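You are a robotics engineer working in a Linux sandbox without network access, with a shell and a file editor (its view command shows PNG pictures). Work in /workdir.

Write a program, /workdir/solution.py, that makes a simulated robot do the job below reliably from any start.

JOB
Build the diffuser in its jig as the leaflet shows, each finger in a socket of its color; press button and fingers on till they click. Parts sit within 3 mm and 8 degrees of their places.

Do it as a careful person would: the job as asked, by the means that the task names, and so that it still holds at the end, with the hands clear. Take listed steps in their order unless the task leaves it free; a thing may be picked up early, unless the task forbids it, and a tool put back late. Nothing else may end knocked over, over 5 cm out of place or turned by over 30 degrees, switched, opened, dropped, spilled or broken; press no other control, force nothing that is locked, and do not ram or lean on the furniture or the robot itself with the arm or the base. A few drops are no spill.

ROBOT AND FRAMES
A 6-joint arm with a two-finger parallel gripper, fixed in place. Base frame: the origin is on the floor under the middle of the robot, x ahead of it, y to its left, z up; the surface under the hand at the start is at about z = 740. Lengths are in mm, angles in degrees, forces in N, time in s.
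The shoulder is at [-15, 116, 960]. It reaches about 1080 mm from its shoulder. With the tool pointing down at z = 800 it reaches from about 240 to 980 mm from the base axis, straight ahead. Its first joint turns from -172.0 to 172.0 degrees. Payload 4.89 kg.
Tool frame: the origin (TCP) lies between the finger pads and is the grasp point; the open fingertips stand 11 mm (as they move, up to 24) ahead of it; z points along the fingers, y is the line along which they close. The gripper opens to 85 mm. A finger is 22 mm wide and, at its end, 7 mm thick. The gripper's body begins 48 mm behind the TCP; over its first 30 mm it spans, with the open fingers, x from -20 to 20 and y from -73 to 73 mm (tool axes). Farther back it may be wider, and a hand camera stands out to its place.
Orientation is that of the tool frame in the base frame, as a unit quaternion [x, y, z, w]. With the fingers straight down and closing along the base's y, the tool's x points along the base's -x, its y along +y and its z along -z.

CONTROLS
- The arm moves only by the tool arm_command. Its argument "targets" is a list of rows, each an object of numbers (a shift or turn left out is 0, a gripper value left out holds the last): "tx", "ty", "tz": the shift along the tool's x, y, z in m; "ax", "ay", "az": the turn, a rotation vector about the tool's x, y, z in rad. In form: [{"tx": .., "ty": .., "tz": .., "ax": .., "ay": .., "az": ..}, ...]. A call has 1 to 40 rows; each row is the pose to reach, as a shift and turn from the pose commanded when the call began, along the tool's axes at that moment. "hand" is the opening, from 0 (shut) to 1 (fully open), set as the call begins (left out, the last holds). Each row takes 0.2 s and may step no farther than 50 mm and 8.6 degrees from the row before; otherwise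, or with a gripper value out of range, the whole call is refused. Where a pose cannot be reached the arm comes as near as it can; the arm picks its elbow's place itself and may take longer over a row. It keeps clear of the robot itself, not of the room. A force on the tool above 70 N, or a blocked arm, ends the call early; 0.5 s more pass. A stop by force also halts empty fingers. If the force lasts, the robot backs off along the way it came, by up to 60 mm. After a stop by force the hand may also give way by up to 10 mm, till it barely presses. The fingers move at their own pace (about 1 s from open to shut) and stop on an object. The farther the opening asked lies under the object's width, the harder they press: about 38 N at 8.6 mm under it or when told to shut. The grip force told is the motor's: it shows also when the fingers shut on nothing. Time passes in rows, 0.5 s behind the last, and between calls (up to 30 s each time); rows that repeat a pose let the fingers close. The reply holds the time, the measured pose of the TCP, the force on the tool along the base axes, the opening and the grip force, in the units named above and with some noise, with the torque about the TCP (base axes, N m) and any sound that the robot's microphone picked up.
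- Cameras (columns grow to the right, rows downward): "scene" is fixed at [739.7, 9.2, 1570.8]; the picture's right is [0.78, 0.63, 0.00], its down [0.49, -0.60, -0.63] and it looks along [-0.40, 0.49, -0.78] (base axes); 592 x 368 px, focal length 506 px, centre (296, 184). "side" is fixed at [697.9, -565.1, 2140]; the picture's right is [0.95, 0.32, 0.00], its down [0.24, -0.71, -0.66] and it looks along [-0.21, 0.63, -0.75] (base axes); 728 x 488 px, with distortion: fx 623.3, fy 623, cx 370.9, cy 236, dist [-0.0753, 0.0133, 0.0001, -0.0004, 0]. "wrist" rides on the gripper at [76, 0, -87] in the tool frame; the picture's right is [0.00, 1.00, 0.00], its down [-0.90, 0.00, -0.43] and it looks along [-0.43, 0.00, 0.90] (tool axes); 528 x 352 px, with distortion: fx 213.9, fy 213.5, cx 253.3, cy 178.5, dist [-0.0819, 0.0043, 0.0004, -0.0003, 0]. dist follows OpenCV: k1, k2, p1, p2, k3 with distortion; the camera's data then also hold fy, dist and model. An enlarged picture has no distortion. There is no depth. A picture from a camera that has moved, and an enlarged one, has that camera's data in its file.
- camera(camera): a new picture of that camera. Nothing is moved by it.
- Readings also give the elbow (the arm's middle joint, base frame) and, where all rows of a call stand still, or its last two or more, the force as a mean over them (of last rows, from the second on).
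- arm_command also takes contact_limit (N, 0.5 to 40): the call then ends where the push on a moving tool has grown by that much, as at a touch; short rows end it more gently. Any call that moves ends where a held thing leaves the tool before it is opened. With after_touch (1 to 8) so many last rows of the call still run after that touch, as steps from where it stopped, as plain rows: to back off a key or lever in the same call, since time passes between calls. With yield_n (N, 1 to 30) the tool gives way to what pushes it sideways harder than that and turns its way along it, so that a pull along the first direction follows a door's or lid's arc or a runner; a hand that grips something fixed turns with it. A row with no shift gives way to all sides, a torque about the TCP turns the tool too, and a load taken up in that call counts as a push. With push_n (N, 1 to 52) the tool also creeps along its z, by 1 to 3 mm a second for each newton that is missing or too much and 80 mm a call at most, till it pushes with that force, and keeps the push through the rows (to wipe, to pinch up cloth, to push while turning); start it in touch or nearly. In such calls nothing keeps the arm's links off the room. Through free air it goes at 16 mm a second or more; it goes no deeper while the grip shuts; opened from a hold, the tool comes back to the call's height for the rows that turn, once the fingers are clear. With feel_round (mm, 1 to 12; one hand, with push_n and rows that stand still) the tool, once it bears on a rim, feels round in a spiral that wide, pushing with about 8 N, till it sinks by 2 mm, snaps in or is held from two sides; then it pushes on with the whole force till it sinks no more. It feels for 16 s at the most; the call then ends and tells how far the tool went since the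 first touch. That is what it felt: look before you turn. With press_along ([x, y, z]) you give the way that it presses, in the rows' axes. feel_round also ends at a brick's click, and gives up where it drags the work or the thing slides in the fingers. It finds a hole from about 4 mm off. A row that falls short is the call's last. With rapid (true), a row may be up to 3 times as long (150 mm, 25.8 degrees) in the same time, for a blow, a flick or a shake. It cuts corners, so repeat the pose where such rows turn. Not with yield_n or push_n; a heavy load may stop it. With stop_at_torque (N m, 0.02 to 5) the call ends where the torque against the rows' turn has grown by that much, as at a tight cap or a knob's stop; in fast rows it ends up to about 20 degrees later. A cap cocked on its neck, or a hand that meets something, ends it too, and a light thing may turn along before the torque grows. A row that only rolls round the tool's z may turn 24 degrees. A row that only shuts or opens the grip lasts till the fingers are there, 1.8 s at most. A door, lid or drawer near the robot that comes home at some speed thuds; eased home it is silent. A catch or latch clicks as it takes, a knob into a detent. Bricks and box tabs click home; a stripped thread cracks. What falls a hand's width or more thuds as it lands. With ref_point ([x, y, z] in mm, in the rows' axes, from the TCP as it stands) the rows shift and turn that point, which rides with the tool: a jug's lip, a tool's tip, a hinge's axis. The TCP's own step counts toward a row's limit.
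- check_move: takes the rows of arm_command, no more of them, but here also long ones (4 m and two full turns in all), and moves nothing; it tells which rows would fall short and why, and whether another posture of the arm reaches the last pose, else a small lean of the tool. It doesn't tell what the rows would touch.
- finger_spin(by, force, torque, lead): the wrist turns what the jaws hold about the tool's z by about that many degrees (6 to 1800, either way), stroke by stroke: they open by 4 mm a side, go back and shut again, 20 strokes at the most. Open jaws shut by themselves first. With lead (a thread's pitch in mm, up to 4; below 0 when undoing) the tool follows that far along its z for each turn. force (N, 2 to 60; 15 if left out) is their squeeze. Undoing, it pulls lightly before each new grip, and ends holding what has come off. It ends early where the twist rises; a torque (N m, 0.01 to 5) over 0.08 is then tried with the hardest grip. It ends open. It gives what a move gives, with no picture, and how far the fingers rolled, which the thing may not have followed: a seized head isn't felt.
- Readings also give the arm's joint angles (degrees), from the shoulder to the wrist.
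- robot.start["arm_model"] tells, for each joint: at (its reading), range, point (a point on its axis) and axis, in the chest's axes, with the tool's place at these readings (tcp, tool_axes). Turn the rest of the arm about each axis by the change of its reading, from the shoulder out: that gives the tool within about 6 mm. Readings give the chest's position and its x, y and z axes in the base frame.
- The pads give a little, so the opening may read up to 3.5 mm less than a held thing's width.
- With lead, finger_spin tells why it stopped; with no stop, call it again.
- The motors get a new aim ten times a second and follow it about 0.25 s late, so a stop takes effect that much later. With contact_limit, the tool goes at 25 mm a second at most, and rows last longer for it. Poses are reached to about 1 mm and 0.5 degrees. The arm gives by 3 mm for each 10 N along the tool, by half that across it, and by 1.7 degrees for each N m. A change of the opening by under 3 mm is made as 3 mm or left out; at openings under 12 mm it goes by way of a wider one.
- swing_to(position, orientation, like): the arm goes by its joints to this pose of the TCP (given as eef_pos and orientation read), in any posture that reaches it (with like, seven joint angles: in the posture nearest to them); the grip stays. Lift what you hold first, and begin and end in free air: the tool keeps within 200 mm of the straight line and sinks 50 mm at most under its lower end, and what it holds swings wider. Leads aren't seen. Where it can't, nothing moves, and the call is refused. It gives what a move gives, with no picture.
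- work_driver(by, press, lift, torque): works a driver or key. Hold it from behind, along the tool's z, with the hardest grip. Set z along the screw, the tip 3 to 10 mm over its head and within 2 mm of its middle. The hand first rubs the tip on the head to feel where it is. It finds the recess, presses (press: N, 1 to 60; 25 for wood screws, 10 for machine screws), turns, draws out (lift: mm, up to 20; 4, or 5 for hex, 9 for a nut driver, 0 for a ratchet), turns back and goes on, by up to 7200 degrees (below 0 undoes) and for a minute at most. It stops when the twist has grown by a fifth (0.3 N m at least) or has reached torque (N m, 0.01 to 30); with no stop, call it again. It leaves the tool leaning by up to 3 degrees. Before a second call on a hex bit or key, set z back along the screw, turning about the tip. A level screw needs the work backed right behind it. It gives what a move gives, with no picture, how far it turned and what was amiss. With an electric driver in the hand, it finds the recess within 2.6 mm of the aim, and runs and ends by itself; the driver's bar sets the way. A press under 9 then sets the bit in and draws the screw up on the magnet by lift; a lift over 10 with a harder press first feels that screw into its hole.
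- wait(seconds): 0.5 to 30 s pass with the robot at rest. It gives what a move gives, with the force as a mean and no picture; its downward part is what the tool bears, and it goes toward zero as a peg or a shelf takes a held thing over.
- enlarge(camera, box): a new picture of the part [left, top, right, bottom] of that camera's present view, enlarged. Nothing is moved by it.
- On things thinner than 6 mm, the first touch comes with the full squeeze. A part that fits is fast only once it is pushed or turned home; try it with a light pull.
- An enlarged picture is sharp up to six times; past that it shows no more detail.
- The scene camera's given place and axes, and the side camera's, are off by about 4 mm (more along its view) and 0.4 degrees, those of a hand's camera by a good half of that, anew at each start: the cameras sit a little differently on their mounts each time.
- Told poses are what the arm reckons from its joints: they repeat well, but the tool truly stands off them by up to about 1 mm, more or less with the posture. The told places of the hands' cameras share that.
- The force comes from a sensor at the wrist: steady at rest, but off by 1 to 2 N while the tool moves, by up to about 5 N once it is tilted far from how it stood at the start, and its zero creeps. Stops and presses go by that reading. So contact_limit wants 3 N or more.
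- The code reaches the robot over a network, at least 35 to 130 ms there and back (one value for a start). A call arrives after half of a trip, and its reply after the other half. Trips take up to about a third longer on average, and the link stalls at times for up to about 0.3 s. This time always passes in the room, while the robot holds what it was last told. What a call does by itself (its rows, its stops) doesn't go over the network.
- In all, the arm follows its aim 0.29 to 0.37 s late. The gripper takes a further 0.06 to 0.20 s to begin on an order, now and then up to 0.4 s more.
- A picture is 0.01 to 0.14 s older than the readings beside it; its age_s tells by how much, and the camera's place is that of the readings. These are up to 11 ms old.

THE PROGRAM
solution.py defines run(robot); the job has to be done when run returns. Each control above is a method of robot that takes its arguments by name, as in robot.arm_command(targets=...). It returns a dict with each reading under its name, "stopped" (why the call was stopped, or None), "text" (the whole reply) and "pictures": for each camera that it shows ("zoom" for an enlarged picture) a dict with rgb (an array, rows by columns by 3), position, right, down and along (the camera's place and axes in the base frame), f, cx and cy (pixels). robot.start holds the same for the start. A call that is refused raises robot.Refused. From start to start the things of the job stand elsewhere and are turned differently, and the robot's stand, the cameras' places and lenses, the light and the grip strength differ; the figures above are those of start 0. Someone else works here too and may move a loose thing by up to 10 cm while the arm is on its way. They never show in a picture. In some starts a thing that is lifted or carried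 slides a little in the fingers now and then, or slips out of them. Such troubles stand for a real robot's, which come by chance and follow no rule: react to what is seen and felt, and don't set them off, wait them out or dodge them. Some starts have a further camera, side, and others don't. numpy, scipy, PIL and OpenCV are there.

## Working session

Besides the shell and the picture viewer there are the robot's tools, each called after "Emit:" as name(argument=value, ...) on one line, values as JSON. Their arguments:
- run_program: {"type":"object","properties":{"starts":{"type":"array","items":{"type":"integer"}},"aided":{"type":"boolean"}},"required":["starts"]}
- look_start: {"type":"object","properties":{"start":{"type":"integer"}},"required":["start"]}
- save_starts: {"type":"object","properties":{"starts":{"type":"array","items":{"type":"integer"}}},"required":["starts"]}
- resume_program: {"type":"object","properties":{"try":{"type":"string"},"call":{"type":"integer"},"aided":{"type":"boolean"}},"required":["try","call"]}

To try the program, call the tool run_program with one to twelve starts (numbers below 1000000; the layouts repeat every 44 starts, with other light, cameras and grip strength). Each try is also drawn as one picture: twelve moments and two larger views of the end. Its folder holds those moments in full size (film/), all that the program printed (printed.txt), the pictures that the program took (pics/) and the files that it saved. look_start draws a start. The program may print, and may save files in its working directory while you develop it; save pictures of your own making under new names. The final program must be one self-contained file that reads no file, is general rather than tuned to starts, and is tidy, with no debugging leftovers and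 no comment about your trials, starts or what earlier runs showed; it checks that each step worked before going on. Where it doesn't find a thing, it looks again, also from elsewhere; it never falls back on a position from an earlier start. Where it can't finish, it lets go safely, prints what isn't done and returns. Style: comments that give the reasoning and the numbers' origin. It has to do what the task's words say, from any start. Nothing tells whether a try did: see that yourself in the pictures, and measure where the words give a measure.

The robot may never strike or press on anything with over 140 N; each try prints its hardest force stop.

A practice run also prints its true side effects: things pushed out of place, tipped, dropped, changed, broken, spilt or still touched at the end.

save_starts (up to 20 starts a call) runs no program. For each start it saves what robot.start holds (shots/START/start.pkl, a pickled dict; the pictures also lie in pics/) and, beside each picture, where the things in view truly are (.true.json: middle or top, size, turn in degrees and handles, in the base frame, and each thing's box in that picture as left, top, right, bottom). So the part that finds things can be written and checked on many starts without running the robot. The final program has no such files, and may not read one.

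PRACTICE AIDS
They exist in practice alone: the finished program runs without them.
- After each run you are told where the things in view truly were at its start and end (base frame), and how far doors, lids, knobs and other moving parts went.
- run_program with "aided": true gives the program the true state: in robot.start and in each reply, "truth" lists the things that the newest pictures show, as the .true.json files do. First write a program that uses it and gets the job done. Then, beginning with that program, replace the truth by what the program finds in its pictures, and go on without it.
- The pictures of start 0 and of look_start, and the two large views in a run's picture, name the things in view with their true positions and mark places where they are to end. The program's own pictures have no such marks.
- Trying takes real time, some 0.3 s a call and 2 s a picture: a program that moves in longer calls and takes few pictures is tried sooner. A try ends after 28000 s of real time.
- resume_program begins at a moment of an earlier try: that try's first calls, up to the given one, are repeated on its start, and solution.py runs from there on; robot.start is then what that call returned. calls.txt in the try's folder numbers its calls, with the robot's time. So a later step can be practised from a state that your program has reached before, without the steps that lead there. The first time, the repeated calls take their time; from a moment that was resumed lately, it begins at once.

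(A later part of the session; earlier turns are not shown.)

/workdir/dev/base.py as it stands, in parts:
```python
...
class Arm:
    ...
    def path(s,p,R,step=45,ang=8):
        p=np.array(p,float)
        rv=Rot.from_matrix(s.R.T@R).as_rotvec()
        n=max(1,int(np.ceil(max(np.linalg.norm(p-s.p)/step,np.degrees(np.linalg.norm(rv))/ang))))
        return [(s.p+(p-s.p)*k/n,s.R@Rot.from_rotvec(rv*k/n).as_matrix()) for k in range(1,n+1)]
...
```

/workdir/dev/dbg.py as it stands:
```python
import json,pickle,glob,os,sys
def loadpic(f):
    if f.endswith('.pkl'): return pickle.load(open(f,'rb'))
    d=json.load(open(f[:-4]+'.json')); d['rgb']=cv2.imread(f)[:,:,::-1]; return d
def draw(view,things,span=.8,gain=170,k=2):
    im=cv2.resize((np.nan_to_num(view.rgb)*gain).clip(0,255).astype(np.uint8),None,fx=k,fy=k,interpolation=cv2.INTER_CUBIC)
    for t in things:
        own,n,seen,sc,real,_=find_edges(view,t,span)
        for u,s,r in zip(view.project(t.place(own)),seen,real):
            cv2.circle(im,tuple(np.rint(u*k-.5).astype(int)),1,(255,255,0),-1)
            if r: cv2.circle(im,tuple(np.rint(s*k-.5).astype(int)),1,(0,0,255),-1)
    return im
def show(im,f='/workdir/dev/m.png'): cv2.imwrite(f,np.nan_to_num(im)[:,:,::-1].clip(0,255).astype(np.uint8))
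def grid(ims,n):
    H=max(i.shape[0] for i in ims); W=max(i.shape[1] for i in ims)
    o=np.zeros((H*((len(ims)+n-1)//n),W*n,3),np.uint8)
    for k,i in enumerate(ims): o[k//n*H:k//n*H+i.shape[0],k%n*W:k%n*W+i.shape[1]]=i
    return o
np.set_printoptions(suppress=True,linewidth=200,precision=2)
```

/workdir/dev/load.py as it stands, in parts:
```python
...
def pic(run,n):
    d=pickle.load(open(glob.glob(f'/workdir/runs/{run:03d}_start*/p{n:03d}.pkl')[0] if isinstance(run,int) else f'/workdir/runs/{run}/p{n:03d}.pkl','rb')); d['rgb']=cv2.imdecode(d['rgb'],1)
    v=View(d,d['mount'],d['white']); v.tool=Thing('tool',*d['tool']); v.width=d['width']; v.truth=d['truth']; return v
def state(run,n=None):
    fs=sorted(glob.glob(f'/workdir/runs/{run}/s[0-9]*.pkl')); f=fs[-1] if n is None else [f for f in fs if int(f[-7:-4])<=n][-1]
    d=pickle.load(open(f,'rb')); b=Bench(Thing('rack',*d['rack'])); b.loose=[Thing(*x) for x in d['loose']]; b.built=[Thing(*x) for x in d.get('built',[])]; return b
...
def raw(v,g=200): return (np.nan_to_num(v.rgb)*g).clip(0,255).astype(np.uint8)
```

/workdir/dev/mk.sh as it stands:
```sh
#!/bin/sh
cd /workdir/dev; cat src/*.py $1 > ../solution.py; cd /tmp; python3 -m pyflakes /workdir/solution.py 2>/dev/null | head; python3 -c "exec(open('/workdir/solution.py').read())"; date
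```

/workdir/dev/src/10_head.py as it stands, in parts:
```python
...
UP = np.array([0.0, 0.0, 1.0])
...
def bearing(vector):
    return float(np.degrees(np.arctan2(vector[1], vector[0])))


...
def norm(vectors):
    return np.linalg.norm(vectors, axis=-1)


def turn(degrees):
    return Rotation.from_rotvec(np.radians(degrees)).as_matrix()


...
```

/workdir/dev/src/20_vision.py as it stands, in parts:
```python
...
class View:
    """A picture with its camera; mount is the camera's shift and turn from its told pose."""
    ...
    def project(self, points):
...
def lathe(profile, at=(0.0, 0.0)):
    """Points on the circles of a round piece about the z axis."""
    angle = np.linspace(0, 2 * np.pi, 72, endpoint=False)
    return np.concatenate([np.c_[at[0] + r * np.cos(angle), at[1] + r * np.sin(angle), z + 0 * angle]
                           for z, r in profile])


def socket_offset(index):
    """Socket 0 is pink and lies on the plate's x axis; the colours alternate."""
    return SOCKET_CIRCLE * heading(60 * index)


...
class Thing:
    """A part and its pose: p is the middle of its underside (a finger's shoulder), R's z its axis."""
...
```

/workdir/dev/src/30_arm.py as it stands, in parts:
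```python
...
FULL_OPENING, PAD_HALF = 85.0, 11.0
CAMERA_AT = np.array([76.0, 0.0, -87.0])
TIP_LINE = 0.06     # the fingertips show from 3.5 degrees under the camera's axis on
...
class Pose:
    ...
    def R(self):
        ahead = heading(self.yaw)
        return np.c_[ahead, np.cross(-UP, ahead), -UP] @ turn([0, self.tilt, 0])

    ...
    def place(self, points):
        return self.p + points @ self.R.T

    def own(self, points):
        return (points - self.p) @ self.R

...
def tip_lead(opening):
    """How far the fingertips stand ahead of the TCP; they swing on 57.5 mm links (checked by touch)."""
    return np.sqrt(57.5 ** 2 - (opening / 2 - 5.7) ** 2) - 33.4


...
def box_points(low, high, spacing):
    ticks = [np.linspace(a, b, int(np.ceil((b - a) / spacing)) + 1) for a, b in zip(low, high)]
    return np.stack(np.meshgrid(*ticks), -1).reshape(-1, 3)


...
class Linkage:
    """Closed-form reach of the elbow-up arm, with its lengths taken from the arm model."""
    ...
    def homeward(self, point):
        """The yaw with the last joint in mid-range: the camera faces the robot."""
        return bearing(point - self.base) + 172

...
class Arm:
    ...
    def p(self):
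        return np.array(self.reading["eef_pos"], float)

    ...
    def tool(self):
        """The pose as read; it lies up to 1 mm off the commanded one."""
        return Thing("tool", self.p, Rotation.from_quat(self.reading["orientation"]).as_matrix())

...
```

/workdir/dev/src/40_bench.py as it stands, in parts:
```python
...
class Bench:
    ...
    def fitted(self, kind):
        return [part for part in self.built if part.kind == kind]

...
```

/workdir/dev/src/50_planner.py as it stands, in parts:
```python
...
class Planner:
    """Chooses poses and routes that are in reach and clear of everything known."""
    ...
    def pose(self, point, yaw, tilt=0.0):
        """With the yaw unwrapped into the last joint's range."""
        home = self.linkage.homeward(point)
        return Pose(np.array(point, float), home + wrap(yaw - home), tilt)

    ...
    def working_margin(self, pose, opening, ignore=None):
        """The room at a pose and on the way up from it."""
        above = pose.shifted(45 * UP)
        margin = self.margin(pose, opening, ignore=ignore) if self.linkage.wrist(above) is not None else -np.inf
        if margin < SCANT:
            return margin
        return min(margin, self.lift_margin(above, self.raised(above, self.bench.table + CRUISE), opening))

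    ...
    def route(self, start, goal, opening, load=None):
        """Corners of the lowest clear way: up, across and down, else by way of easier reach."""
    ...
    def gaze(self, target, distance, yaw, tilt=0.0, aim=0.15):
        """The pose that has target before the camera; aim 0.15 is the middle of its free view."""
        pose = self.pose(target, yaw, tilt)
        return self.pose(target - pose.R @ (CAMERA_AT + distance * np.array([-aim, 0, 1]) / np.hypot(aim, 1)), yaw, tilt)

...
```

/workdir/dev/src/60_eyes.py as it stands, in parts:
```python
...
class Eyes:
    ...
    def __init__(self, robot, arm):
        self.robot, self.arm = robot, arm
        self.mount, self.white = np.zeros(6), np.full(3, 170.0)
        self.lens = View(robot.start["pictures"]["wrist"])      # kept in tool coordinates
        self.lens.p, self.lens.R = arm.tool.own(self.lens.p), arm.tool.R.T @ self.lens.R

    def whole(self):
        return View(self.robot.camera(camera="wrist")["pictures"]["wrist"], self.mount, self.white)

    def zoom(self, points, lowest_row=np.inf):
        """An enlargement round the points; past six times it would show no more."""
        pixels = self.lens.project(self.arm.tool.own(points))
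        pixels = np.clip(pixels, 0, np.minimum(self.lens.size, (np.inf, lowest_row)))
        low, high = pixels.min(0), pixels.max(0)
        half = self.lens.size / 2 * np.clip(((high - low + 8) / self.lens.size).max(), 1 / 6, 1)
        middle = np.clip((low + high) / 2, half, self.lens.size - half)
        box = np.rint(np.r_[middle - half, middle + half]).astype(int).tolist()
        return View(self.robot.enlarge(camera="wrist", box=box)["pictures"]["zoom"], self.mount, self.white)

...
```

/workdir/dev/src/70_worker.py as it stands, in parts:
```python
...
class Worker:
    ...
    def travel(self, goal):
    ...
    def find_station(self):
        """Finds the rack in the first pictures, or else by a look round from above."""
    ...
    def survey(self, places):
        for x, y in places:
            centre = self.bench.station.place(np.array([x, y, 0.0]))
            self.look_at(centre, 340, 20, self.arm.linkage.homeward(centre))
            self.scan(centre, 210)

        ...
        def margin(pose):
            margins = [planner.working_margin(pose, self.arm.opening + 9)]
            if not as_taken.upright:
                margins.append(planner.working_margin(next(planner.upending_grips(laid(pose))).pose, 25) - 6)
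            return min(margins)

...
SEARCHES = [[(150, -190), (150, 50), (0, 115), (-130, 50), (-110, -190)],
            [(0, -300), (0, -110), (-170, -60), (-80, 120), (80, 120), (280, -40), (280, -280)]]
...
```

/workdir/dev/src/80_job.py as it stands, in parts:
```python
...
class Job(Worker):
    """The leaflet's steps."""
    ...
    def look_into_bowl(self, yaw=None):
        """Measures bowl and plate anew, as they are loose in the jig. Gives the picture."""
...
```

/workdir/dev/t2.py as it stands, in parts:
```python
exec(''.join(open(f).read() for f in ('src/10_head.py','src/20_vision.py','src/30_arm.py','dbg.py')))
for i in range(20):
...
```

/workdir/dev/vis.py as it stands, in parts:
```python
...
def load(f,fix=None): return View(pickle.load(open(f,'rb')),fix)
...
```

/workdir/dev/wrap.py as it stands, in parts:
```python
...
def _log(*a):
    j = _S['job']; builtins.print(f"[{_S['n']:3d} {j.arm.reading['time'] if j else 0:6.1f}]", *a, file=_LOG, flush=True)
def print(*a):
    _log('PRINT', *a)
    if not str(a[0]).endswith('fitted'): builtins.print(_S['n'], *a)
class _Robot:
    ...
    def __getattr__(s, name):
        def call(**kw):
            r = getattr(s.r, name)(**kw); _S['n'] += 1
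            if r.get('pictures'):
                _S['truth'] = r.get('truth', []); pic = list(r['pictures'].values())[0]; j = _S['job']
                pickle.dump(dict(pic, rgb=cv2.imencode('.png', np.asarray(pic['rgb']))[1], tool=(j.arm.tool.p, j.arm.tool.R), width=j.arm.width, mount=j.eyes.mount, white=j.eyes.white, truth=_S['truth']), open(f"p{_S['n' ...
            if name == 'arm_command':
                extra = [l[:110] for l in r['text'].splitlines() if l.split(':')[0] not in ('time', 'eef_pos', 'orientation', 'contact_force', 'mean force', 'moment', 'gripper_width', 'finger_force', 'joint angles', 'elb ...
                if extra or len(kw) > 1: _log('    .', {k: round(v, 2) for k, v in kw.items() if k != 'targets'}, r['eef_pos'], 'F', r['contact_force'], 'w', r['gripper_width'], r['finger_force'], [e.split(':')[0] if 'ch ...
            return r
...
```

View /workdir/dev/m.png

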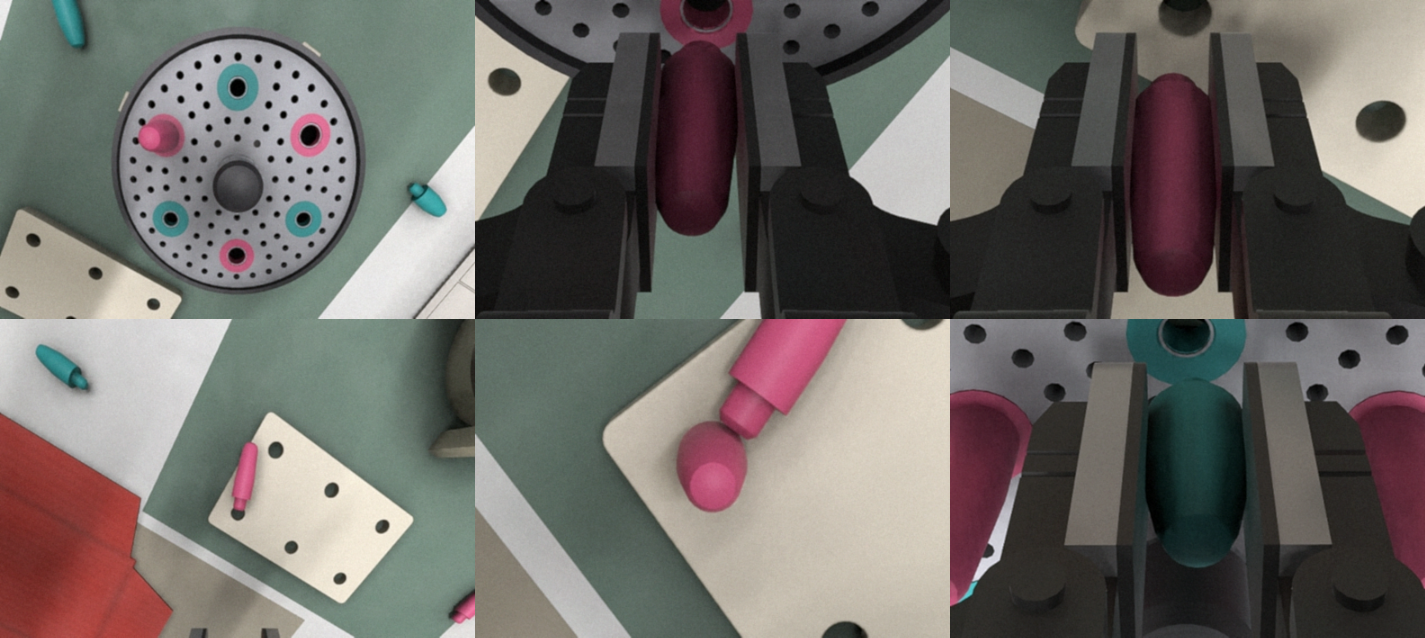

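```bash
cd /workdir/dev; ./lg 012_start5 156 170 150 | grep -v "    \. \| \. {"; echo; ./lg 012_start6 330 336 170; echo; ./lg 012_start8 244 292 150| grep -v "loose\|'hand'\|<bowl\|contact_limit': 26" | head -50
```

```text
[156 247.8] set_aside
[158 255.6] let_go
[162 260.3] loose [('teal', 75, 90), ('teal', -30, 112), ('teal', 272, -29), ('pink', -3, -216)]
[163 260.3] track <pink [253.12 506.01 747.57] ax[ 0.88 0.46 -0.09] x-150 m0.40> d [0. 0.8 0.8] dax [-0. -0.05] true-own [ 0.7 -1.3 0.6] tilt 95 yaw 1
[163 260.3] survey [(150, -190), (150, 50), (0, 115), (-130, 50), (-110, -190)]
[165 266.3] loose [('teal', 75, 90), ('teal', -30, 112), ('teal', 272, -29), ('pink', -3, -214)]
[167 269.4] loose [('pink', -3, -214), ('teal', 272, -29), ('teal', 75, 91), ('teal', -29, 111)]
[169 273.8] loose [('pink', -3, -214), ('teal', 272, -29), ('teal', 75, 90), ('teal', -29, 111)]

[330 524.0] track <teal [439.22 433.25 751.8 ] ax[0. 0. 1.] x0 m1.00> d [-0.1 0.5 0. ] dax [0. 0.] true-own [-0.2 -1.3 -0.1] tilt 0 yaw 41.0
[331 524.0] . {'contact_limit': 5.0} [439.7, 432.6, 778.8] F [0.9, 0.0, 0.5] w 25.9 0.0 []
[332 526.4] . {'hand': 0.0} [439.7, 432.6, 778.8] F [0.8, 0.2, 0.6] w 14.0 21.9 []
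[333 529.7] plug_in 5
[335 532.5] track <bowl [385.05 626.9 740.26] ax[-0. -0. 1.] x-45 m0.97> d [-0.2 0.1 0. ] dax [-0. 0.] true-own [ 0. -0.8 -0.3] tilt 0 yaw -39.0
[335 532.5] track <plate [384.93 627.31 819.18] ax[0. 0. 1.] x-130 m0.99> d [0. 0. 0.1] dax [-0. 0.] true-own [ 0.1 -1.3 -0.2] tilt 0 yaw -40.0
[335 532.5] PRINT trying again: there is no room to fit the short finger
[335 532.5] stand_in_rack

[244 387.1] . {'contact_limit': 9.0} [538.9, 514.4, 857.6] F [0.0, -1.1, -0.4] w 13.7 30.0 ['stopped in row 6']
[249 397.7] push_in P([536.56 519.21 853.44] 289 0.0) True
[250 397.7] . {'contact_limit': 9.0} [537.9, 519.0, 857.4] F [0.2, -1.5, 3.3] w 13.7 29.6 ['stopped in row 7']
[255 406.6] push_in P([539.11 517.98 853.44] 289 0.0) True
[256 406.6] . {'contact_limit': 9.0} [540.3, 517.2, 850.4] F [0.3, -0.6, 2.5] w 13.7 29.5 ['stopped in row 8']
[260 414.8] push_in P([535.33 516.66 853.44] 289 0.0) True
[261 414.8] . {'contact_limit': 9.0} [536.7, 515.9, 855.7] F [0.5, -0.9, 3.1] w 13.7 29.7 ['stopped in row 7']
[267 424.8] push_in P([538.54 513.54 853.44] 289 0.0) True
[268 424.8] . {'contact_limit': 9.0} [538.9, 513.4, 855.3] F [0.4, -0.8, -0.8] w 13.7 29.7 ['stopped in row 6']
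[273 434.5] push_in P([535.9 521.09 853.44] 289 0.0) True
[274 434.5] . {'contact_limit': 9.0} [536.8, 520.8, 852.9] F [1.0, -0.7, 2.4] w 13.7 29.7 ['stopped in row 8']
[277 442.0] PRINT trying again: the short finger did not go in
[277 442.0] stand_in_rack
[278 442.0] . {} [578.1, 360.1, 799.8] F [0.0, -0.6, 0.4] w 0.0 19.8 ['stopped in row 18: the held thing left the tool; the commanded pose is now the 
[278 446.6] PRINT trying again: the short finger slipped out of the hand
[278 446.6] fit_finger 1
[279 446.6] . {} [569.9, 385.4, 867.0] F [-0.3, -1.0, -1.2] w 0.0 23.9 ['stopped in row 3: the held thing left the tool; the commanded pose is now the
[279 447.7] PRINT trying again: the arm did not get where it was sent
[279 447.7] fit_finger 1
[282 449.3] track <teal [576.38 360.93 751.21] ax[0. 0. 1.] x0 m1.00> d [-1. 0.7 0. ] dax [0. 0.] true-own [2.6 0.1 0.4] tilt 0 yaw 30.0
[282 449.3] pick <teal [576.38 360.93 751.21] ax[0. 0. 1.] x0 m1.00> G(P([576.38 360.93 778.29] 207 0.0) 14 25)
[285 454.4] track <teal [576.55 361.12 751.21] ax[0. 0. 1.] x-0 m1.00> d [0.2 0.2 0. ] dax [0. 0.] true-own [ 2.4 -0.1 0.4] tilt 0 yaw 30.0
[286 454.4] . {'contact_limit': 5.0} [576.8, 360.7, 778.4] F [0.1, -0.7, -0.5] w 24.9 0.1 []
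[288 460.0] plug_in 1
[290 464.3] track <plate [524.92 554.97 818.6 ] ax[0. 0. 1.] x-129 m1.00> d [-0.5 0.7 -0. ] dax [-0. 0.] true-own [2.1 0. 0.4] tilt 0 yaw -39.0
[290 464.3] PRINT trying again: there is no room to fit the short finger
[290 464.3] stand_in_rack
[292 468.2] track <teal [577.17 360.54 774.02] ax[-0. -0. 1.] x109 m0.25> d [0.5 0.1 1. ] dax [0. 0.] true-own [-0.1 1.5 -0.4] tilt 0 yaw 129.0
[292 468.2] track <teal [577.15 360.51 774.38] ax[-0. -0.01 1. ] x109 m0.23> d [0.5 0.1 1.4] dax [-0.01 0. ] true-own [-0.1 1.5 -0.7] tilt 0 yaw 129.0
```

```bash
cd /workdir/dev; ./lg 012_start8 222 243 160| grep -v "loose\|<bowl"; grep centred ../runs/012_start8/log.txt | cut -c1-60 | sed -n '20,36p' | tr '\n' ' '; cat > t12.py <<'E'
exec(open('/workdir/dev/load.py').read())
v=pic('012_start5',163); b=state('012_start5',162); f=[p for p in b.loose if p.kind=='pink'][0]
ims=[raw(pic('012_start5',162)),draw(v,[f],k=1,gain=200)]
s=pickle.load(open('/workdir/shots/8/start.pkl','rb'))
for run,n,sock in (('012_start8',290,1),('012_start6',335,5)):
    b=state(run,n); pl=Planner(Linkage(s),b); plate=b.fitted('plate')[0]
    plate.R=turn(-129.5*UP); 
    print([ (p.kind,b.station.own(p.p).round()) for p in b.built])
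    h=plate.place(socket_offset(sock)+8*UP); out=bearing(plate.R@socket_offset(sock))
    for y in (out,out+180):
        P=pl.pose(h+(27+8)*UP,y); print(P.yaw,pl.linkage.homeward(h),pl.margin(P,23),pl.working_margin(P,23))
ims.append(raw(pic('012_start8',234))) if os.path.exists('../runs/012_start8/p234.pkl') else 0
show(grid(ims,3))
E
python3 t12.py
```

```text
[225 357.3] track <teal [575.58 361.35 751.2 ] ax[0. 0. 1.] x0 m1.00> d [-1.8 1.1 0. ] dax [0. 0.] true-own [ 3.4 -0.3 0.4] tilt 0 yaw -52.0
[225 357.3] pick <teal [575.58 361.35 751.2 ] ax[0. 0. 1.] x0 m1.00> G(P([575.58 361.35 778.29] 207 0.0) 14 25)
[226 357.3] . {'hand': 0.29} [605.9, 332.8, 899.2] F [0.2, -0.7, -0.7] w 25.5 0.1 []
[228 362.3] track <teal [576.06 361.43 751.21] ax[0. 0. 1.] x0 m1.00> d [0.5 0.1 0. ] dax [0. 0.] true-own [ 2.9 -0.4 0.4] tilt 0 yaw -52.0
[229 362.3] . {'contact_limit': 5.0} [576.5, 361.0, 778.1] F [0.1, -0.9, 0.0] w 25.5 0.2 []
[231 365.8] . {'hand': 0.0} [575.9, 360.9, 778.0] F [0.9, -2.1, 0.0] w 13.7 30.1 []
[232 369.1] plug_in 1
[234 373.5] track <plate [524.06 555. 818.65] ax[0. 0. 1.] x-131 m1.00> d [-0.2 0.1 -0.1] dax [-0. 0.] true-own [ 2.9 -0. 0.3] tilt 0 yaw -41.0
[236 376.3] track <teal [538.14 516.46 848.24] ax[-0.01 0.03 1. ] x109 m0.17> d [-0.2 -0. 0.4] dax [ 0.03 -0. ] true-own [-0.1 2.3 0.4] tilt 1 yaw 31.0
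[236 376.3] track <teal [537.77 517.24 849.94] ax[-0.01 0.02 1. ] x109 m0.17> d [0.6 0.1 2.1] dax [0.02 0. ] true-own [ 0.3 1.6 -1.3] tilt 1 yaw 31.0
[238 379.0] push_in P([537.22 517.32 853.44] 289 0.0) True
[239 379.0] . {'contact_limit': 9.0} [537.7, 516.9, 860.8] F [-0.3, -0.5, 2.6] w 13.7 29.4 ['stopped in row 6']
[240 380.7] . {'contact_limit': 26.0} [538.2, 516.5, 857.5] F [0.4, -0.7, 2.1] w 14.0 29.7 ['stopped in row 12']
[243 387.1] push_in P([537.88 515.43 853.44] 289 0.0) True
[196  309.7]     centred [ 0.1  -0.41] [210  331.6]     centred [-0.41 -0.36] [215  341.5]     centred [ 0.02 -0.38] [230  365.8]     centred [ 0.12 -0.15] [238  379.0]     centred [-0.12 -0.42] [243  387.1]     centred [-0.08 -0.13] [249  397.7]     centred [-0.36 -0.21] [255  406.6]     centred [-0.31 -0.28] [260  414.8]     centred [0.07 0.14] [267  424.8]     centred [-0.04  0.46] [273  434.5]     centred [-0.1   0.11] [286  456.8]     centred [ 0.42 -0.23] [293  469.8]     centred [ 0.13 -0.5 ] [303  484.2]     centred [-0.35 -0.1 ] [310  497.2]     centred [-0.02 -0.18] [317  510.0]     centred [-0.03 -0.01] [327  524.6]     centred [-0.46  0.09] [('baffle', array([ 1.,  0., 57.])), ('plate', array([ 1.,  1., 79.])), ('button', array([  1.,   0., 102.])), ('pink', array([  1., -39.,  87.])), ('pink', array([36., 21., 88.])), ('pink', array([-34.,  20.,  88.]))]
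290.5 219.27599071485886 2.0579355231075027 2.0579355231075027
110.49999999999999 219.27599071485886 2.0579355231075027 2.0579355231075027
[('baffle', array([ 1., -1., 57.])), ('plate', array([-0., -0., 79.])), ('button', array([  1.,  -0., 102.])), ('pink', array([  0., -40.,  88.])), ('pink', array([35., 20., 88.])), ('pink', array([-35.,  18.,  88.])), ('teal', array([ 36., -19.,  88.])), ('teal', array([-1., 40., 88.]))]
170.5 237.7630681411688 1.5752907065095911 1.5752907065095911
350.5 237.7630681411688 1.5752907065095911 1.5752907065095911
```

View /workdir/dev/m.png

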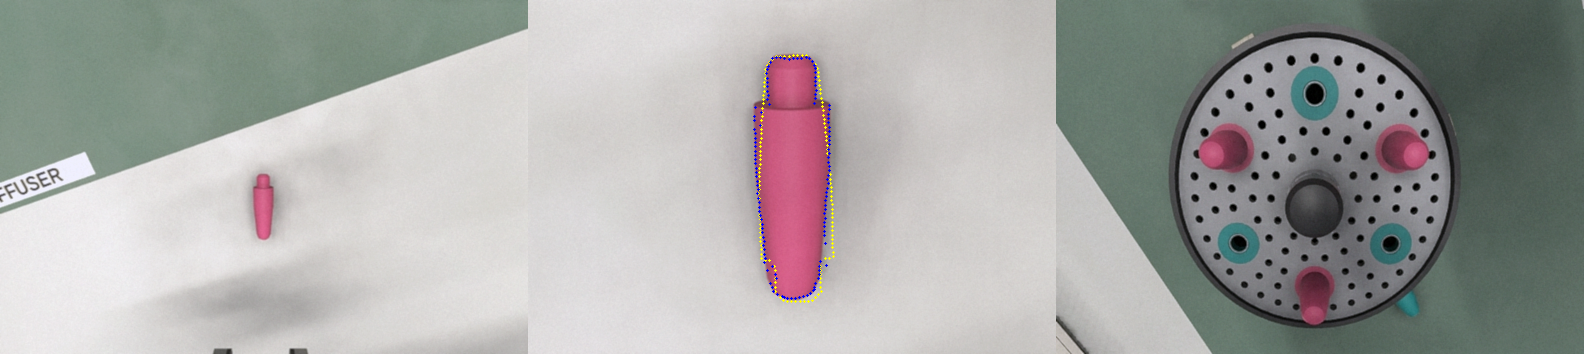

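```bash
cd /workdir/dev; cat > t13.py <<'E'
exec(open('/workdir/dev/load.py').read())
import re
for d in sorted(glob.glob('../runs/01[12]_start*')):
    run=os.path.basename(d); L=open(d+'/log.txt').read().splitlines()
    cal=[l for l in L if 'calib' in l][0]
    rows=[]; done=set()
    for l in L:
        m=re.search(r'track <(\w+) \[([^\]]*)\].* m([\d.]+)>.*true-own \[([^\]]*)\]',l)
        if not m: continue
        n=int(l[1:4]); v=pic(run,n); yaw=bearing(v.tool.R[:,1])+90; held=v.width<24 and norm(np.array(m.group(2).split(),float)-v.tool.p)<42
        if held:
            if n in done or v.tool.R[2,2]>-.99: continue
            done.add(n); c=min((np.array(t['centre']) for t in v.truth),key=lambda c:norm(c-v.tool.p)); rows.append((1,yaw,*(c-v.tool.p)[:2]))
        elif float(m.group(3))>.85: rows.append((0,yaw,*np.array(m.group(4).split(),float)[:2]))
    R=np.array(rows); out=[]
    for h in (0,1):
        r=R[R[:,0]==h]; z=r[:,2]+1j*r[:,3]; A=np.c_[np.ones(len(r)),np.exp(1j*np.radians(r[:,1]))]
        if h==0: x=np.linalg.lstsq(A,z,rcond=None)[0]; w=x[0]; out.append(f'cam world {x[0]:.1f} tool {np.conj(x[1]):.1f} sd {np.std(z-A@x):.1f}')
        else:
            t=np.conj((z-w)/A[:,1]); out.append(f'held tool {t.mean():.1f} sd {t.std():.1f} n{len(t)}')
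    print(run,*out,cal[18:60],cal.split('>')[1][:6])
E
python3 t13.py
```

```text
011_start0 cam world -1.1-1.1j tool 0.0+0.1j sd 0.6 held tool 0.5-0.7j sd 1.0 n8  [-0.19 -0.58  4.44 -0.06 -0.06 -0.11] <ra  0.081
011_start1 cam world 1.4+0.7j tool 0.0+0.0j sd 0.4 held tool -0.4+0.1j sd 1.1 n9  [-4.35  0.57 -0.64  0.    0.01  0.06] <ra  0.102
011_start16 cam world -0.7+0.1j tool -0.2-0.1j sd 0.4 held tool -0.3-0.6j sd 0.2 n2  [ 1.94  0.29 -3.2   0.13 -0.22  0.01] <ra  0.113
011_start5 cam world 1.6-1.2j tool 0.0-0.1j sd 0.4 held tool 0.5+1.5j sd 0.4 n2  [ 1.98  0.86 -3.86  0.11 -0.05  0.03] <ra  0.103
012_start11 cam world -1.2-0.5j tool -0.0-0.2j sd 0.6 held tool 0.8-0.3j sd 1.5 n9  [ 0.59 -2.48 -0.5   0.09 -0.11  0.09] <ra  0.084
012_start16 cam world -0.7+0.5j tool 0.0-0.0j sd 0.4 held tool 0.2-0.5j sd 0.6 n9  [ 1.77  0.34 -3.23  0.15 -0.15 -0.05] <ra  0.125
012_start2 cam world -0.3+2.0j tool 0.0-0.2j sd 0.6 held tool -0.2-1.9j sd 1.6 n7  [ 0.13  2.36 -2.08 -0.06 -0.29  0.03] <ra  0.136
012_start3 cam world 0.6-2.6j tool -0.1-0.0j sd 0.5 held tool -0.2+1.4j sd 1.5 n8  [ 1.56 -3.08  0.19 -0.05 -0.2   0.06] <ra  0.071
012_start4 cam world -1.9+1.7j tool 0.3+0.1j sd 0.6 held tool 1.0-1.9j sd 0.4 n4  [-0.58  1.17  0.62 -0.14 -0.15 -0.03] <ra  0.124
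012_start5 cam world 1.5-1.1j tool 0.1-0.1j sd 0.5 held tool 0.7+1.7j sd 0.7 n5  [ 1.95  0.83 -3.86  0.11 -0.02 -0.03] <ra  0.102
012_start6 cam world -0.0-0.9j tool 0.1-0.0j sd 0.6 held tool 0.0+0.4j sd 0.9 n9  [-1.36  0.52  5.52 -0.1  -0.14  0.03] <ra  0.135
012_start8 cam world 2.3+0.3j tool -0.1-0.2j sd 0.6 held tool -1.9+1.5j sd 1.4 n11  [-1.02 -0.7  -0.28 -0.03  0.1   0.06] <ra  0.074
```

```bash
cd /workdir/dev; cat > t14.py <<'E'
exec(open('/workdir/dev/load.py').read())
import re
for run in ('012_start8','012_start3','012_start2','012_start4','011_start0'):
    d='../runs/'+run; L=open(d+'/log.txt').read().splitlines(); done=set(); print(run)
    for l in L:
        m=re.search(r'track <(\w+) \[([^\]]*)\].* m([\d.]+)>.*true-own \[([^\]]*)\]',l)
        if not m: continue
        n=int(l[1:4]); v=pic(run,n); yaw=bearing(v.tool.R[:,1])+90; held=v.width<24 and norm(np.array(m.group(2).split(),float)-v.tool.p)<42
        if held and n not in done and v.tool.R[2,2]<-.99:
            done.add(n); t=min(v.truth,key=lambda t:norm(t['centre']-v.tool.p)); c=np.array(t['centre'])
            print(f"  {n} {m.group(1)} yaw {yaw%360:.0f} true-tcp {(c-v.tool.p).round(1)} tilt {t['tilt']} m{m.group(3)}",end=';')
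    print()
E
python3 t14.py; grep -h "track <bowl\|track <baffle" ../runs/012_start8/log.txt | head -4 | cut -c1-170
```

```text
012_start8
  40 baffle yaw 222 true-tcp [  2.1   1.4 -17.2] tilt 0 m0.92;  73 button yaw 222 true-tcp [  1.9   1.3 -18.3] tilt 0 m0.22;  108 pink yaw 226 true-tcp [  2.3   1.8 -11.9] tilt 1 m0.27;  143 pink yaw 165 true-tcp [  2.2  -0.2 -12.1] tilt 1 m0.79;  191 pink yaw 286 true-tcp [ -0.5   1.9 -12.3] tilt 1 m0.31;  236 teal yaw 289 true-tcp [  0.    2.2 -17.6] tilt 1 m0.17;  292 teal yaw 289 true-tcp [ -0.3   1.7 -18.3] tilt 0 m0.25;  309 teal yaw 291 true-tcp [ -0.4   3.2 -18.4] tilt 2 m0.18;  333 teal yaw 291 true-tcp [ -0.4   1.2 -18. ] tilt 1 m0.21;  350 teal yaw 291 true-tcp [ -0.6   2.6 -16.7] tilt 3 m0.17;  372 teal yaw 291 true-tcp [ -0.8   2.4 -18.2] tilt 1 m0.23;
012_start3
  40 baffle yaw 227 true-tcp [ -1.1  -2.4 -20.3] tilt 0 m0.50;  57 plate yaw 213 true-tcp [ -1.5  -1.9 -25.8] tilt 0 m1.00;  73 button yaw 227 true-tcp [ -0.6  -1.7 -19.8] tilt 0 m0.35;  117 pink yaw 225 true-tcp [  0.   -0.6 -12.9] tilt 1 m0.31;  171 pink yaw 163 true-tcp [ -0.6  -0.8 -13.4] tilt 1 m0.26;  244 pink yaw 286 true-tcp [ -0.4  -1.1 -13.7] tilt 1 m0.46;  343 teal yaw 287 true-tcp [  0.1  -0.6 -19. ] tilt 1 m0.87;  430 teal yaw 227 true-tcp [ -0.5  -0.4 -18.9] tilt 2 m0.15;
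012_start2
  46 baffle yaw 232 true-tcp [  0.9   0.  -19.3] tilt 0 m0.70;  63 plate yaw 243 true-tcp [  0.2   0.3 -24.4] tilt 0 m1.00;  79 button yaw 232 true-tcp [  0.5   0.4 -18.6] tilt 0 m0.25;  117 pink yaw 226 true-tcp [  0.5   0.3 -10.9] tilt 1 m0.33;  137 pink yaw 226 true-tcp [  0.6   0.5 -14.1] tilt 2 m0.36;  176 pink yaw 167 true-tcp [  1.7  -1.  -13.4] tilt 2 m0.33;  208 pink yaw 167 true-tcp [ 1.6 -0.9 -3.3] tilt 1 m0.21;
012_start4
  39 baffle yaw 225 true-tcp [ -1.6  -0.8 -18.2] tilt 0 m0.60;  57 plate yaw 236 true-tcp [ -0.9   0.2 -23.7] tilt 0 m1.00;  76 button yaw 225 true-tcp [ -1.2  -0.6 -16.8] tilt 0 m0.27;  150 pink yaw 225 true-tcp [ -1.4  -0.2 -12.5] tilt 1 m0.42;
011_start0
  39 baffle yaw 227 true-tcp [ -0.9  -1.2 -18.5] tilt 0 m0.84;  56 plate yaw 248 true-tcp [ -0.1  -1.9 -23.1] tilt 0 m1.00;  72 button yaw 227 true-tcp [ -1.2  -1.5 -18.4] tilt 0 m0.87;  106 pink yaw 225 true-tcp [ -0.5  -1.3 -12.2] tilt 0 m0.78;  141 pink yaw 165 true-tcp [ -1.9   0.2 -12.2] tilt 1 m0.60;  190 pink yaw 288 true-tcp [  0.7  -1.4 -12.8] tilt 0 m0.39;  286 teal yaw 286 true-tcp [  1.1  -1.7 -17.6] tilt 0 m0.19;  333 teal yaw 227 true-tcp [ -1.3  -1.8 -17.7] tilt 0 m0.73;
[ 28   42.2]   track <bowl [524.08 554.55 739.26] ax[-0. -0.  1.] x-45 m0.99> d [1.3 0.4 0.1] dax [ 0. -0.] true-own [2.9 0.5 0.7] tilt 0 yaw -45.0
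[ 31   44.4]   track <baffle [375.78 512.39 739.21] ax[-0. -0.  1.] x0 m1.00> d [0.2 0.1 0. ] dax [-0. -0.] true-own [2.2 0.6 0.3] tilt 0 yaw 51.0
[ 34   48.4]   track <baffle [375.77 512.85 739.19] ax[-0. -0.  1.] x0 m0.78> d [-0.   0.5 -0. ] dax [-0. -0.] true-own [2.2 0.2 0.3] tilt 0 yaw 51.0
[ 40   58.9]   track <baffle [522.98 555.21 865.75] ax[0.   0.01 1.  ] x42 m0.92> d [-0.3  1.   0.3] dax [0. 0.] true-own [3.  0.7 0.8] tilt 0 yaw 42.0
```

```bash
cd /workdir/dev; cat > t15.py <<'E'
exec(open('/workdir/dev/load.py').read())
run='012_start8'
for n in (2,4,6,8,10,12,14,16,40,108,143,191,236):
    v=pic(run,n); print(n,round((bearing(v.tool.R[:,1])+90)%360),round(np.degrees(np.arccos(-v.tool.R[2,2]))),v.tool.own(v.told_p),np.degrees(Rotation.from_matrix(v.tool.R.T@v.told_R).as_rotvec()) if 0 else '', (v.told_p-v.tool.place(CAMERA_AT)))
ims=[]
for n in (108,143,236):
    v=pic(run,n); im=raw(v,420).copy(); g=v.width/2; tip=tip_lead(v.width)
    for s in (1,-1):
        P=v.project(v.tool.place(np.array([(11,s*g,tip),(11,s*g,tip-37),(11,s*(g+7),tip-37),(11,s*(g+7),tip)])))
        cv2.polylines(im,[np.rint(P).astype(np.int32)],True,(255,255,0),1)
    ims.append(im)
show(grid(ims,3))
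E
python3 t15.py
```

```text
2 209 0 [ 77.42   0.97 -87.1 ]  [-1.71  0.15  0.1 ]
4 300 0 [ 74.46   1.57 -86.95]  [-2.12  0.57 -0.04]
6 299 0 [ 74.51   1.42 -87.01]  [-1.97  0.59  0.01]
8 300 25 [ 74.84   1.44 -86.7 ]  [-1.83  0.32  0.21]
10 210 30 [ 76.93   0.65 -87.93]  [-1.42 -0.07  0.33]
12 210 0 [ 77.49   0.95 -87.19]  [-1.76  0.09  0.19]
14 120 0 [ 76.51  -1.7  -87.3 ]  [-1.73 -0.41  0.29]
16 120 0 [ 76.61  -1.74 -87.2 ]  [-1.81 -0.34  0.19]
40 222 0 [ 76.97   1.05 -86.81]  [-1.42  0.12 -0.18]
108 226 0 [ 76.96   1.32 -87.03]  [-1.62  0.23  0.02]
143 165 0 [ 77.93  -0.54 -87.28]  [-2.01 -0.01  0.28]
191 286 0 [ 75.25   1.79 -86.8 ]  [-1.93  0.23 -0.2 ]
236 289 0 [ 74.92   1.91 -87.39]  [-2.16  0.39  0.39]
```

View /workdir/dev/m.png

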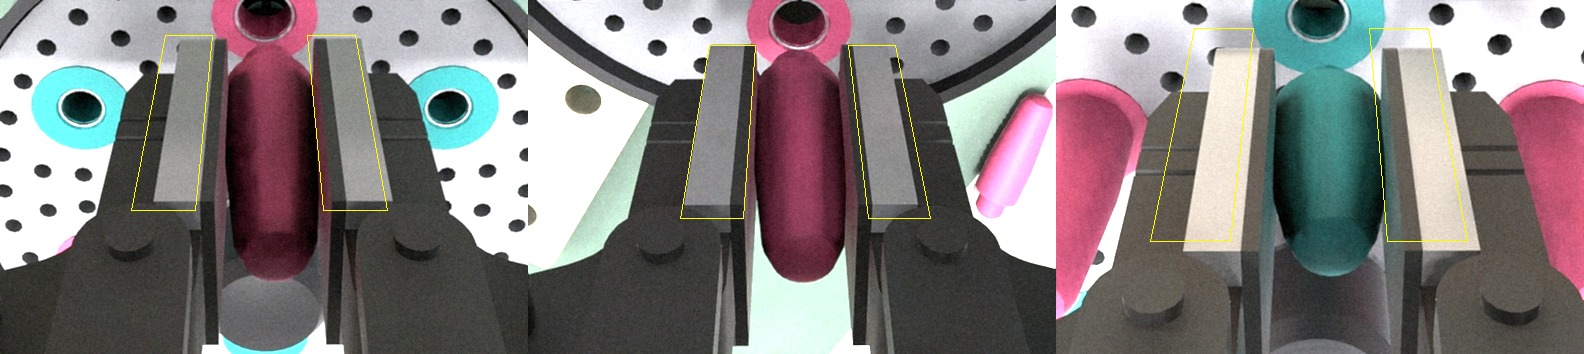

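```bash
cd /workdir/dev; cat > t16.py <<'E'
exec(open('/workdir/dev/load.py').read())
for d in sorted(glob.glob('../runs/012_start*')):
    run=os.path.basename(d); A=[];y=[];Rs=[]
    for f in sorted(glob.glob(d+'/p[0-9]*.pkl')):
        q=pickle.load(open(f,'rb')); p,R=q['tool']; A.append(np.c_[R,np.eye(3)]); y.append(np.array(q['position'])-p)
        C=Rotation.from_matrix(np.array([q['right'],q['down'],q['along']]).T).as_matrix(); Rs.append((R,C))
    A=np.concatenate(A); y=np.concatenate(y); x=np.linalg.lstsq(A,y,rcond=None)[0]
    s=pickle.load(open(f'/workdir/shots/{run[9:]}/start.pkl','rb')); w=s['pictures']['wrist']; R0=Rotation.from_quat(s['orientation']).as_matrix()
    print(run,'c',x[:3],'w',x[3:],'sd',np.std((y-A@x).reshape(-1,3),0),'start',np.array(w['position'])-s['eef_pos']-R0@x[:3])
print(q['position'],q['right'],p,s['orientation'])
E
python3 t16.py; python3 - <<'E'
import pickle
s=pickle.load(open('/workdir/shots/8/start.pkl','rb')); print({k:v for k,v in s['pictures']['wrist'].items() if k!='rgb'}); print([k for k in s]); print(s['arm_model']['tcp'], s['eef_pos'], s['chest position'])
E
```

```text
012_start11 c [ 75.69  -0.   -87.06] w [ 1.24  0.66 -0.04] sd [0.18 0.18 0.17] start [ 1.09  0.5  -0.06]
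012_start16 c [ 75.7   -0.03 -86.96] w [ 1.14 -0.55  0.09] sd [0.18 0.16 0.16] start [ 1.2  -0.67  0.04]
012_start2 c [ 75.69  -0.   -87.17] w [ 0.37 -1.73 -0.1 ] sd [0.2  0.15 0.18] start [ 0.63 -1.92 -0.17]
012_start3 c [ 75.75   0.03 -86.94] w [-0.6   1.86  0.11] sd [0.17 0.14 0.2 ] start [-0.28  1.6   0.31]
012_start4 c [ 75.66  -0.05 -87.11] w [ 1.56 -0.95  0.01] sd [0.17 0.18 0.17] start [ 1.56 -1.1  -0.01]
012_start5 c [ 75.71  -0.02 -87.02] w [-0.89  1.04  0.09] sd [0.2  0.16 0.16] start [-0.99  1.02 -0.12]
012_start6 c [ 75.68   0.02 -87.08] w [ 0.    1.23 -0.04] sd [0.17 0.16 0.15] start [0.08 1.18 0.02]
012_start8 c [ 75.68  -0.   -86.95] w [-1.99 -0.06  0.13] sd [0.18 0.17 0.16] start [-2.29  0.16  0.2 ]
[602.4 288.4 887. ] [-0.93 -0.36 -0.  ] [577.8 359.6 800.2] [-0.001, 1.0, 0.0, -0.001]
{'position': array([ 556.1,  118. , 1201. ]), 'right': array([-3.1e-03,  1.0e+00, -9.0e-04]), 'down': array([0.9035, 0.0032, 0.4286]), 'along': array([ 4.286e-01,  5.000e-04, -9.035e-01]), 'f': 213.9, 'cx': 253.3, 'cy': 178.5, 'fy': 213.5, 'dist': array([-0.0819,  0.0043,  0.0004, -0.0003,  0.    ]), 'model': 'radial', 'age_s': 0.031}
['stopped', 'text', 'time', 'eef_pos', 'orientation', 'contact_force', 'moment', 'gripper_width', 'finger_force', 'joint angles', 'elbow', 'chest position', 'chest axes', 'pictures', 'arm_model']
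[633.9, 118.0, 153.7] [633.9, 118.0, 1113.7] [-0.0, -0.1, 960.1]
```

```bash
cd /workdir/dev; python3 - <<'E'
def sub(f,a,b):
    s=open(f).read(); assert s.count(a)==1,(f,a,s.count(a)); open(f,'w').write(s.replace(a,b))
sub('src/30_arm.py','CAMERA_AT = np.array([76.0, 0.0, -87.0])','CAMERA_AT = np.array([75.7, 0.0, -87.0])')
sub('src/60_eyes.py','''        self.lens.p, self.lens.R = arm.tool.own(self.lens.p), arm.tool.R.T @ self.lens.R

    def whole(self):
        return View(self.robot.camera(camera="wrist")["pictures"]["wrist"], self.mount, self.white)
''','''        self.lens.p, self.lens.R = CAMERA_AT, arm.tool.R.T @ self.lens.R
        self.offsets = []

    def view(self, picture):
        """The told camera place can stand 2 mm off the told tool, the same way in any pose.

        Turning the hand would double that error, so it is taken out; the mean is free of noise.
        """
        self.offsets.append(picture["position"] - self.arm.tool.place(CAMERA_AT))
        return View({**picture, "position": picture["position"] - np.mean(self.offsets, 0)}, self.mount, self.white)

    def whole(self):
        return self.view(self.robot.camera(camera="wrist")["pictures"]["wrist"])
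''')
sub('src/60_eyes.py','return View(self.robot.enlarge(camera="wrist", box=box)["pictures"]["zoom"], self.mount, self.white)','return self.view(self.robot.enlarge(camera="wrist", box=box)["pictures"]["zoom"])')
sub('wrap.py',"pickle.dump(dict(pic, rgb=","pickle.dump(dict(pic, position=pic['position'] - np.mean(j.eyes.offsets + [pic['position'] - j.arm.tool.place(CAMERA_AT)], 0), rgb=")
E
cat wrap.py > x1.py; cat >> x1.py <<'E'
def _build(self):
    self.find_station(); self.survey(SEARCHES[0][2:3]); self.look_into_bowl()
    b = self.bench; t = b.bowl.p + 45 * UP
    for a in range(0, 360, 30):
        best = None
        for tilt in (-35, -25, -15, 0):
            pose = self.planner.gaze(t, 230, bearing(b.station.R[:, 0]) + a, tilt, 0.25)
            if self.planner.margin(pose, 85) > 14 and self.planner.route(self.arm.pose, pose, 85): best = pose; break
        if best:
            self.travel(best); self.eyes.zoom(b.bowl.p + lathe([(0, 75), (112, 66)])); _log('jig', a, tilt)
    self.to_do = []
Job.build = _build
E
./mk.sh x1.py
```

```text
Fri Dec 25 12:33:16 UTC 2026
```

Emit:
run_program(starts=[8], aided=true)

```text
start 8: the program ran to its end; ended at 66 s after 44 calls; force stops 0; side effects: none; picture: runs/013_start8/film.png
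truly, at the start (base frame, mm): air baffle middle [378.0, 513.0, 752.0], turned 51.0 degrees; face plate middle [488.0, 740.0, 751.0], turned -40.0 degrees; center button middle [745.0, 435.0, 749.0], turned 159.0 degrees; long finger middle [564.0, 673.0, 747.0], turned 70.0 degrees; long finger middle [675.0, 586.0, 747.0], turned -148.0 degrees; long finger middle [398.0, 368.0, 747.0], turned -141.0 degrees; short finger middle [374.0, 242.0, 747.0], turned 178.0 degrees; short finger middle [465.0, 367.0, 747.0], turned 137.0 degrees; short finger middle [445.0, 608.0, 747.0], turned 143.0 degrees; red gift box right side middle [671.0, 154.0, 741.0], turned to -0.0 degrees (shut 90.0, open 0.0); red gift box middle [618.0, 46.0, 741.0], turned 64.0 degrees; red gift box right back ear middle [588.0, 195.0, 741.0], turned to 0.0 degrees (shut 90.0, open 0.0); red gift box back wall middle [532.0, 89.0, 741.0], turned to -0.0 degrees (shut 90.0, open 0.0); red gift box right front ear middle [754.0, 113.0, 741.0], turned to -0.0 degrees (shut 90.0, open 0.0); red gift box front wall middle [703.0, 4.0, 741.0], turned to -0.0 degrees (shut 90.0, open 0.0); red gift box wall top middle [732.0, -10.0, 741.0], turned to -0.0 degrees (shut 90.0, open 0.0)
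truly, at the end (base frame, mm): air baffle middle [378.0, 513.0, 752.0], turned 51.0 degrees; face plate middle [488.0, 740.0, 751.0], turned -40.0 degrees; center button middle [745.0, 435.0, 749.0], turned 159.0 degrees; long finger middle [564.0, 673.0, 747.0], turned 70.0 degrees; long finger middle [675.0, 586.0, 747.0], turned -148.0 degrees; long finger middle [398.0, 368.0, 747.0], turned -141.0 degrees; short finger middle [374.0, 242.0, 747.0], turned 178.0 degrees; short finger middle [465.0, 367.0, 747.0], turned 137.0 degrees; short finger middle [445.0, 608.0, 747.0], turned 143.0 degrees; diffuser bowl middle [527.0, 555.0, 796.0], turned -45.0 degrees; red gift box right lid wing middle [497.0, 227.0, 741.0], turned to 0.0 degrees (shut 90.0, open 0.0); red gift box lid flap middle [376.0, 167.0, 741.0], turned to 0.0 degrees (shut 90.0, open 0.0); lamp lens middle [249.0, 652.0, 753.0], turned -45.0 degrees; red gift box lid middle [452.0, 129.0, 741.0], turned to -0.0 degrees (shut 90.0, open 0.0); medium roller middle [300.0, 703.0, 771.0], turned -45.0 degrees; red gift box right back ear middle [588.0, 195.0, 741.0], turned to 0.0 degrees (shut 90.0, open 0.0)
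truly, parts that move: red gift box right side turns from 90 (shut) to 0 (open) degrees: -0 at the start, -0 to -0 on the way, -0 at the end; red gift box right back ear turns from 90 (shut) to 0 (open) degrees: 0 at the start, 0 to 0 on the way, 0 at the end; red gift box back wall turns from 90 (shut) to 0 (open) degrees: -0 at the start, -0 to -0 on the way, -0 at the end; red gift box right front ear turns from 90 (shut) to 0 (open) degrees: -0 at the start, -0 to -0 on the way, -0 at the end; red gift box front wall turns from 90 (shut) to 0 (open) degrees: -0 at the start, -0 to -0 on the way, -0 at the end; red gift box wall top turns from 90 (shut) to 0 (open) degrees: -0 at the start, -0 to -0 on the way, -0 at the end; red gift box right lid wing turns from 90 (shut) to 0 (open) degrees: 0 at the start, 0 to 0 on the way, 0 at the end; red gift box lid turns from 90 (shut) to 0 (open) degrees: -0 at the start, -0 to -0 on the way, -0 at the end
```

```bash
cd /workdir/dev; grep "jig\|bowl" ../runs/013_start8/log.txt | cut -c1-150 | tr '\n' ';'; cat > t17.py <<'E'
exec(open('/workdir/dev/load.py').read())
run='013_start8'; b=state(run); ns=[int(l[1:4]) for l in open(f'../runs/{run}/log.txt') if ' jig ' in l]
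B=np.array([float(x) for x in [l for l in open(f'../runs/{run}/log.txt') if 'track <bowl' in l][0].split('[')[2].split(']')[0].split()]); S=Thing('s',B,b.station.R)
ims=[]
for n in ns[::2][:6]:
    v=pic(run,n); im=raw(v,260).copy()
    for z,r in eval(sys.argv[1]):
        cv2.polylines(im,[np.rint(v.project(S.place(lathe([(z,r)])))).astype(np.int32)],True,(255,255,0),1)
    for a in eval(sys.argv[2]):
        for lo,hi in eval(sys.argv[3]):
            P=np.rint(v.project(S.place(box_points(lo,hi,999)@turn(a*UP).T))).astype(np.int32); cv2.polylines(im,[cv2.convexHull(P)],True,(255,0,0),1)
    ims.append(im)
show(grid(ims,3))
E
python3 t17.py "[(92,61.4)]" "[]" "[]"
```

```text
[ 20   29.4]   track <bowl [525.94 554.76 739.04] ax[-0. -0.  1.] x-45 m0.96> d [1.1 0.4 0.1] dax [-0. -0.] true-own [1.1 0.2 1. ] tilt 0 yaw -45.0;[ 22   34.2] jig 0 -35;[ 24   36.4] jig 30 -35;[ 26   38.5] jig 60 -25;[ 29   48.3] jig 120 -25;[ 31   50.4] jig 150 -35;[ 33   52.6] jig 180 -35;[ 35   54.8] jig 210 -35;[ 37   56.9] jig 240 -35;[ 39   59.1] jig 270 -35;[ 41   61.2] jig 300 -35;[ 43   63.4] jig 330 -35;
```

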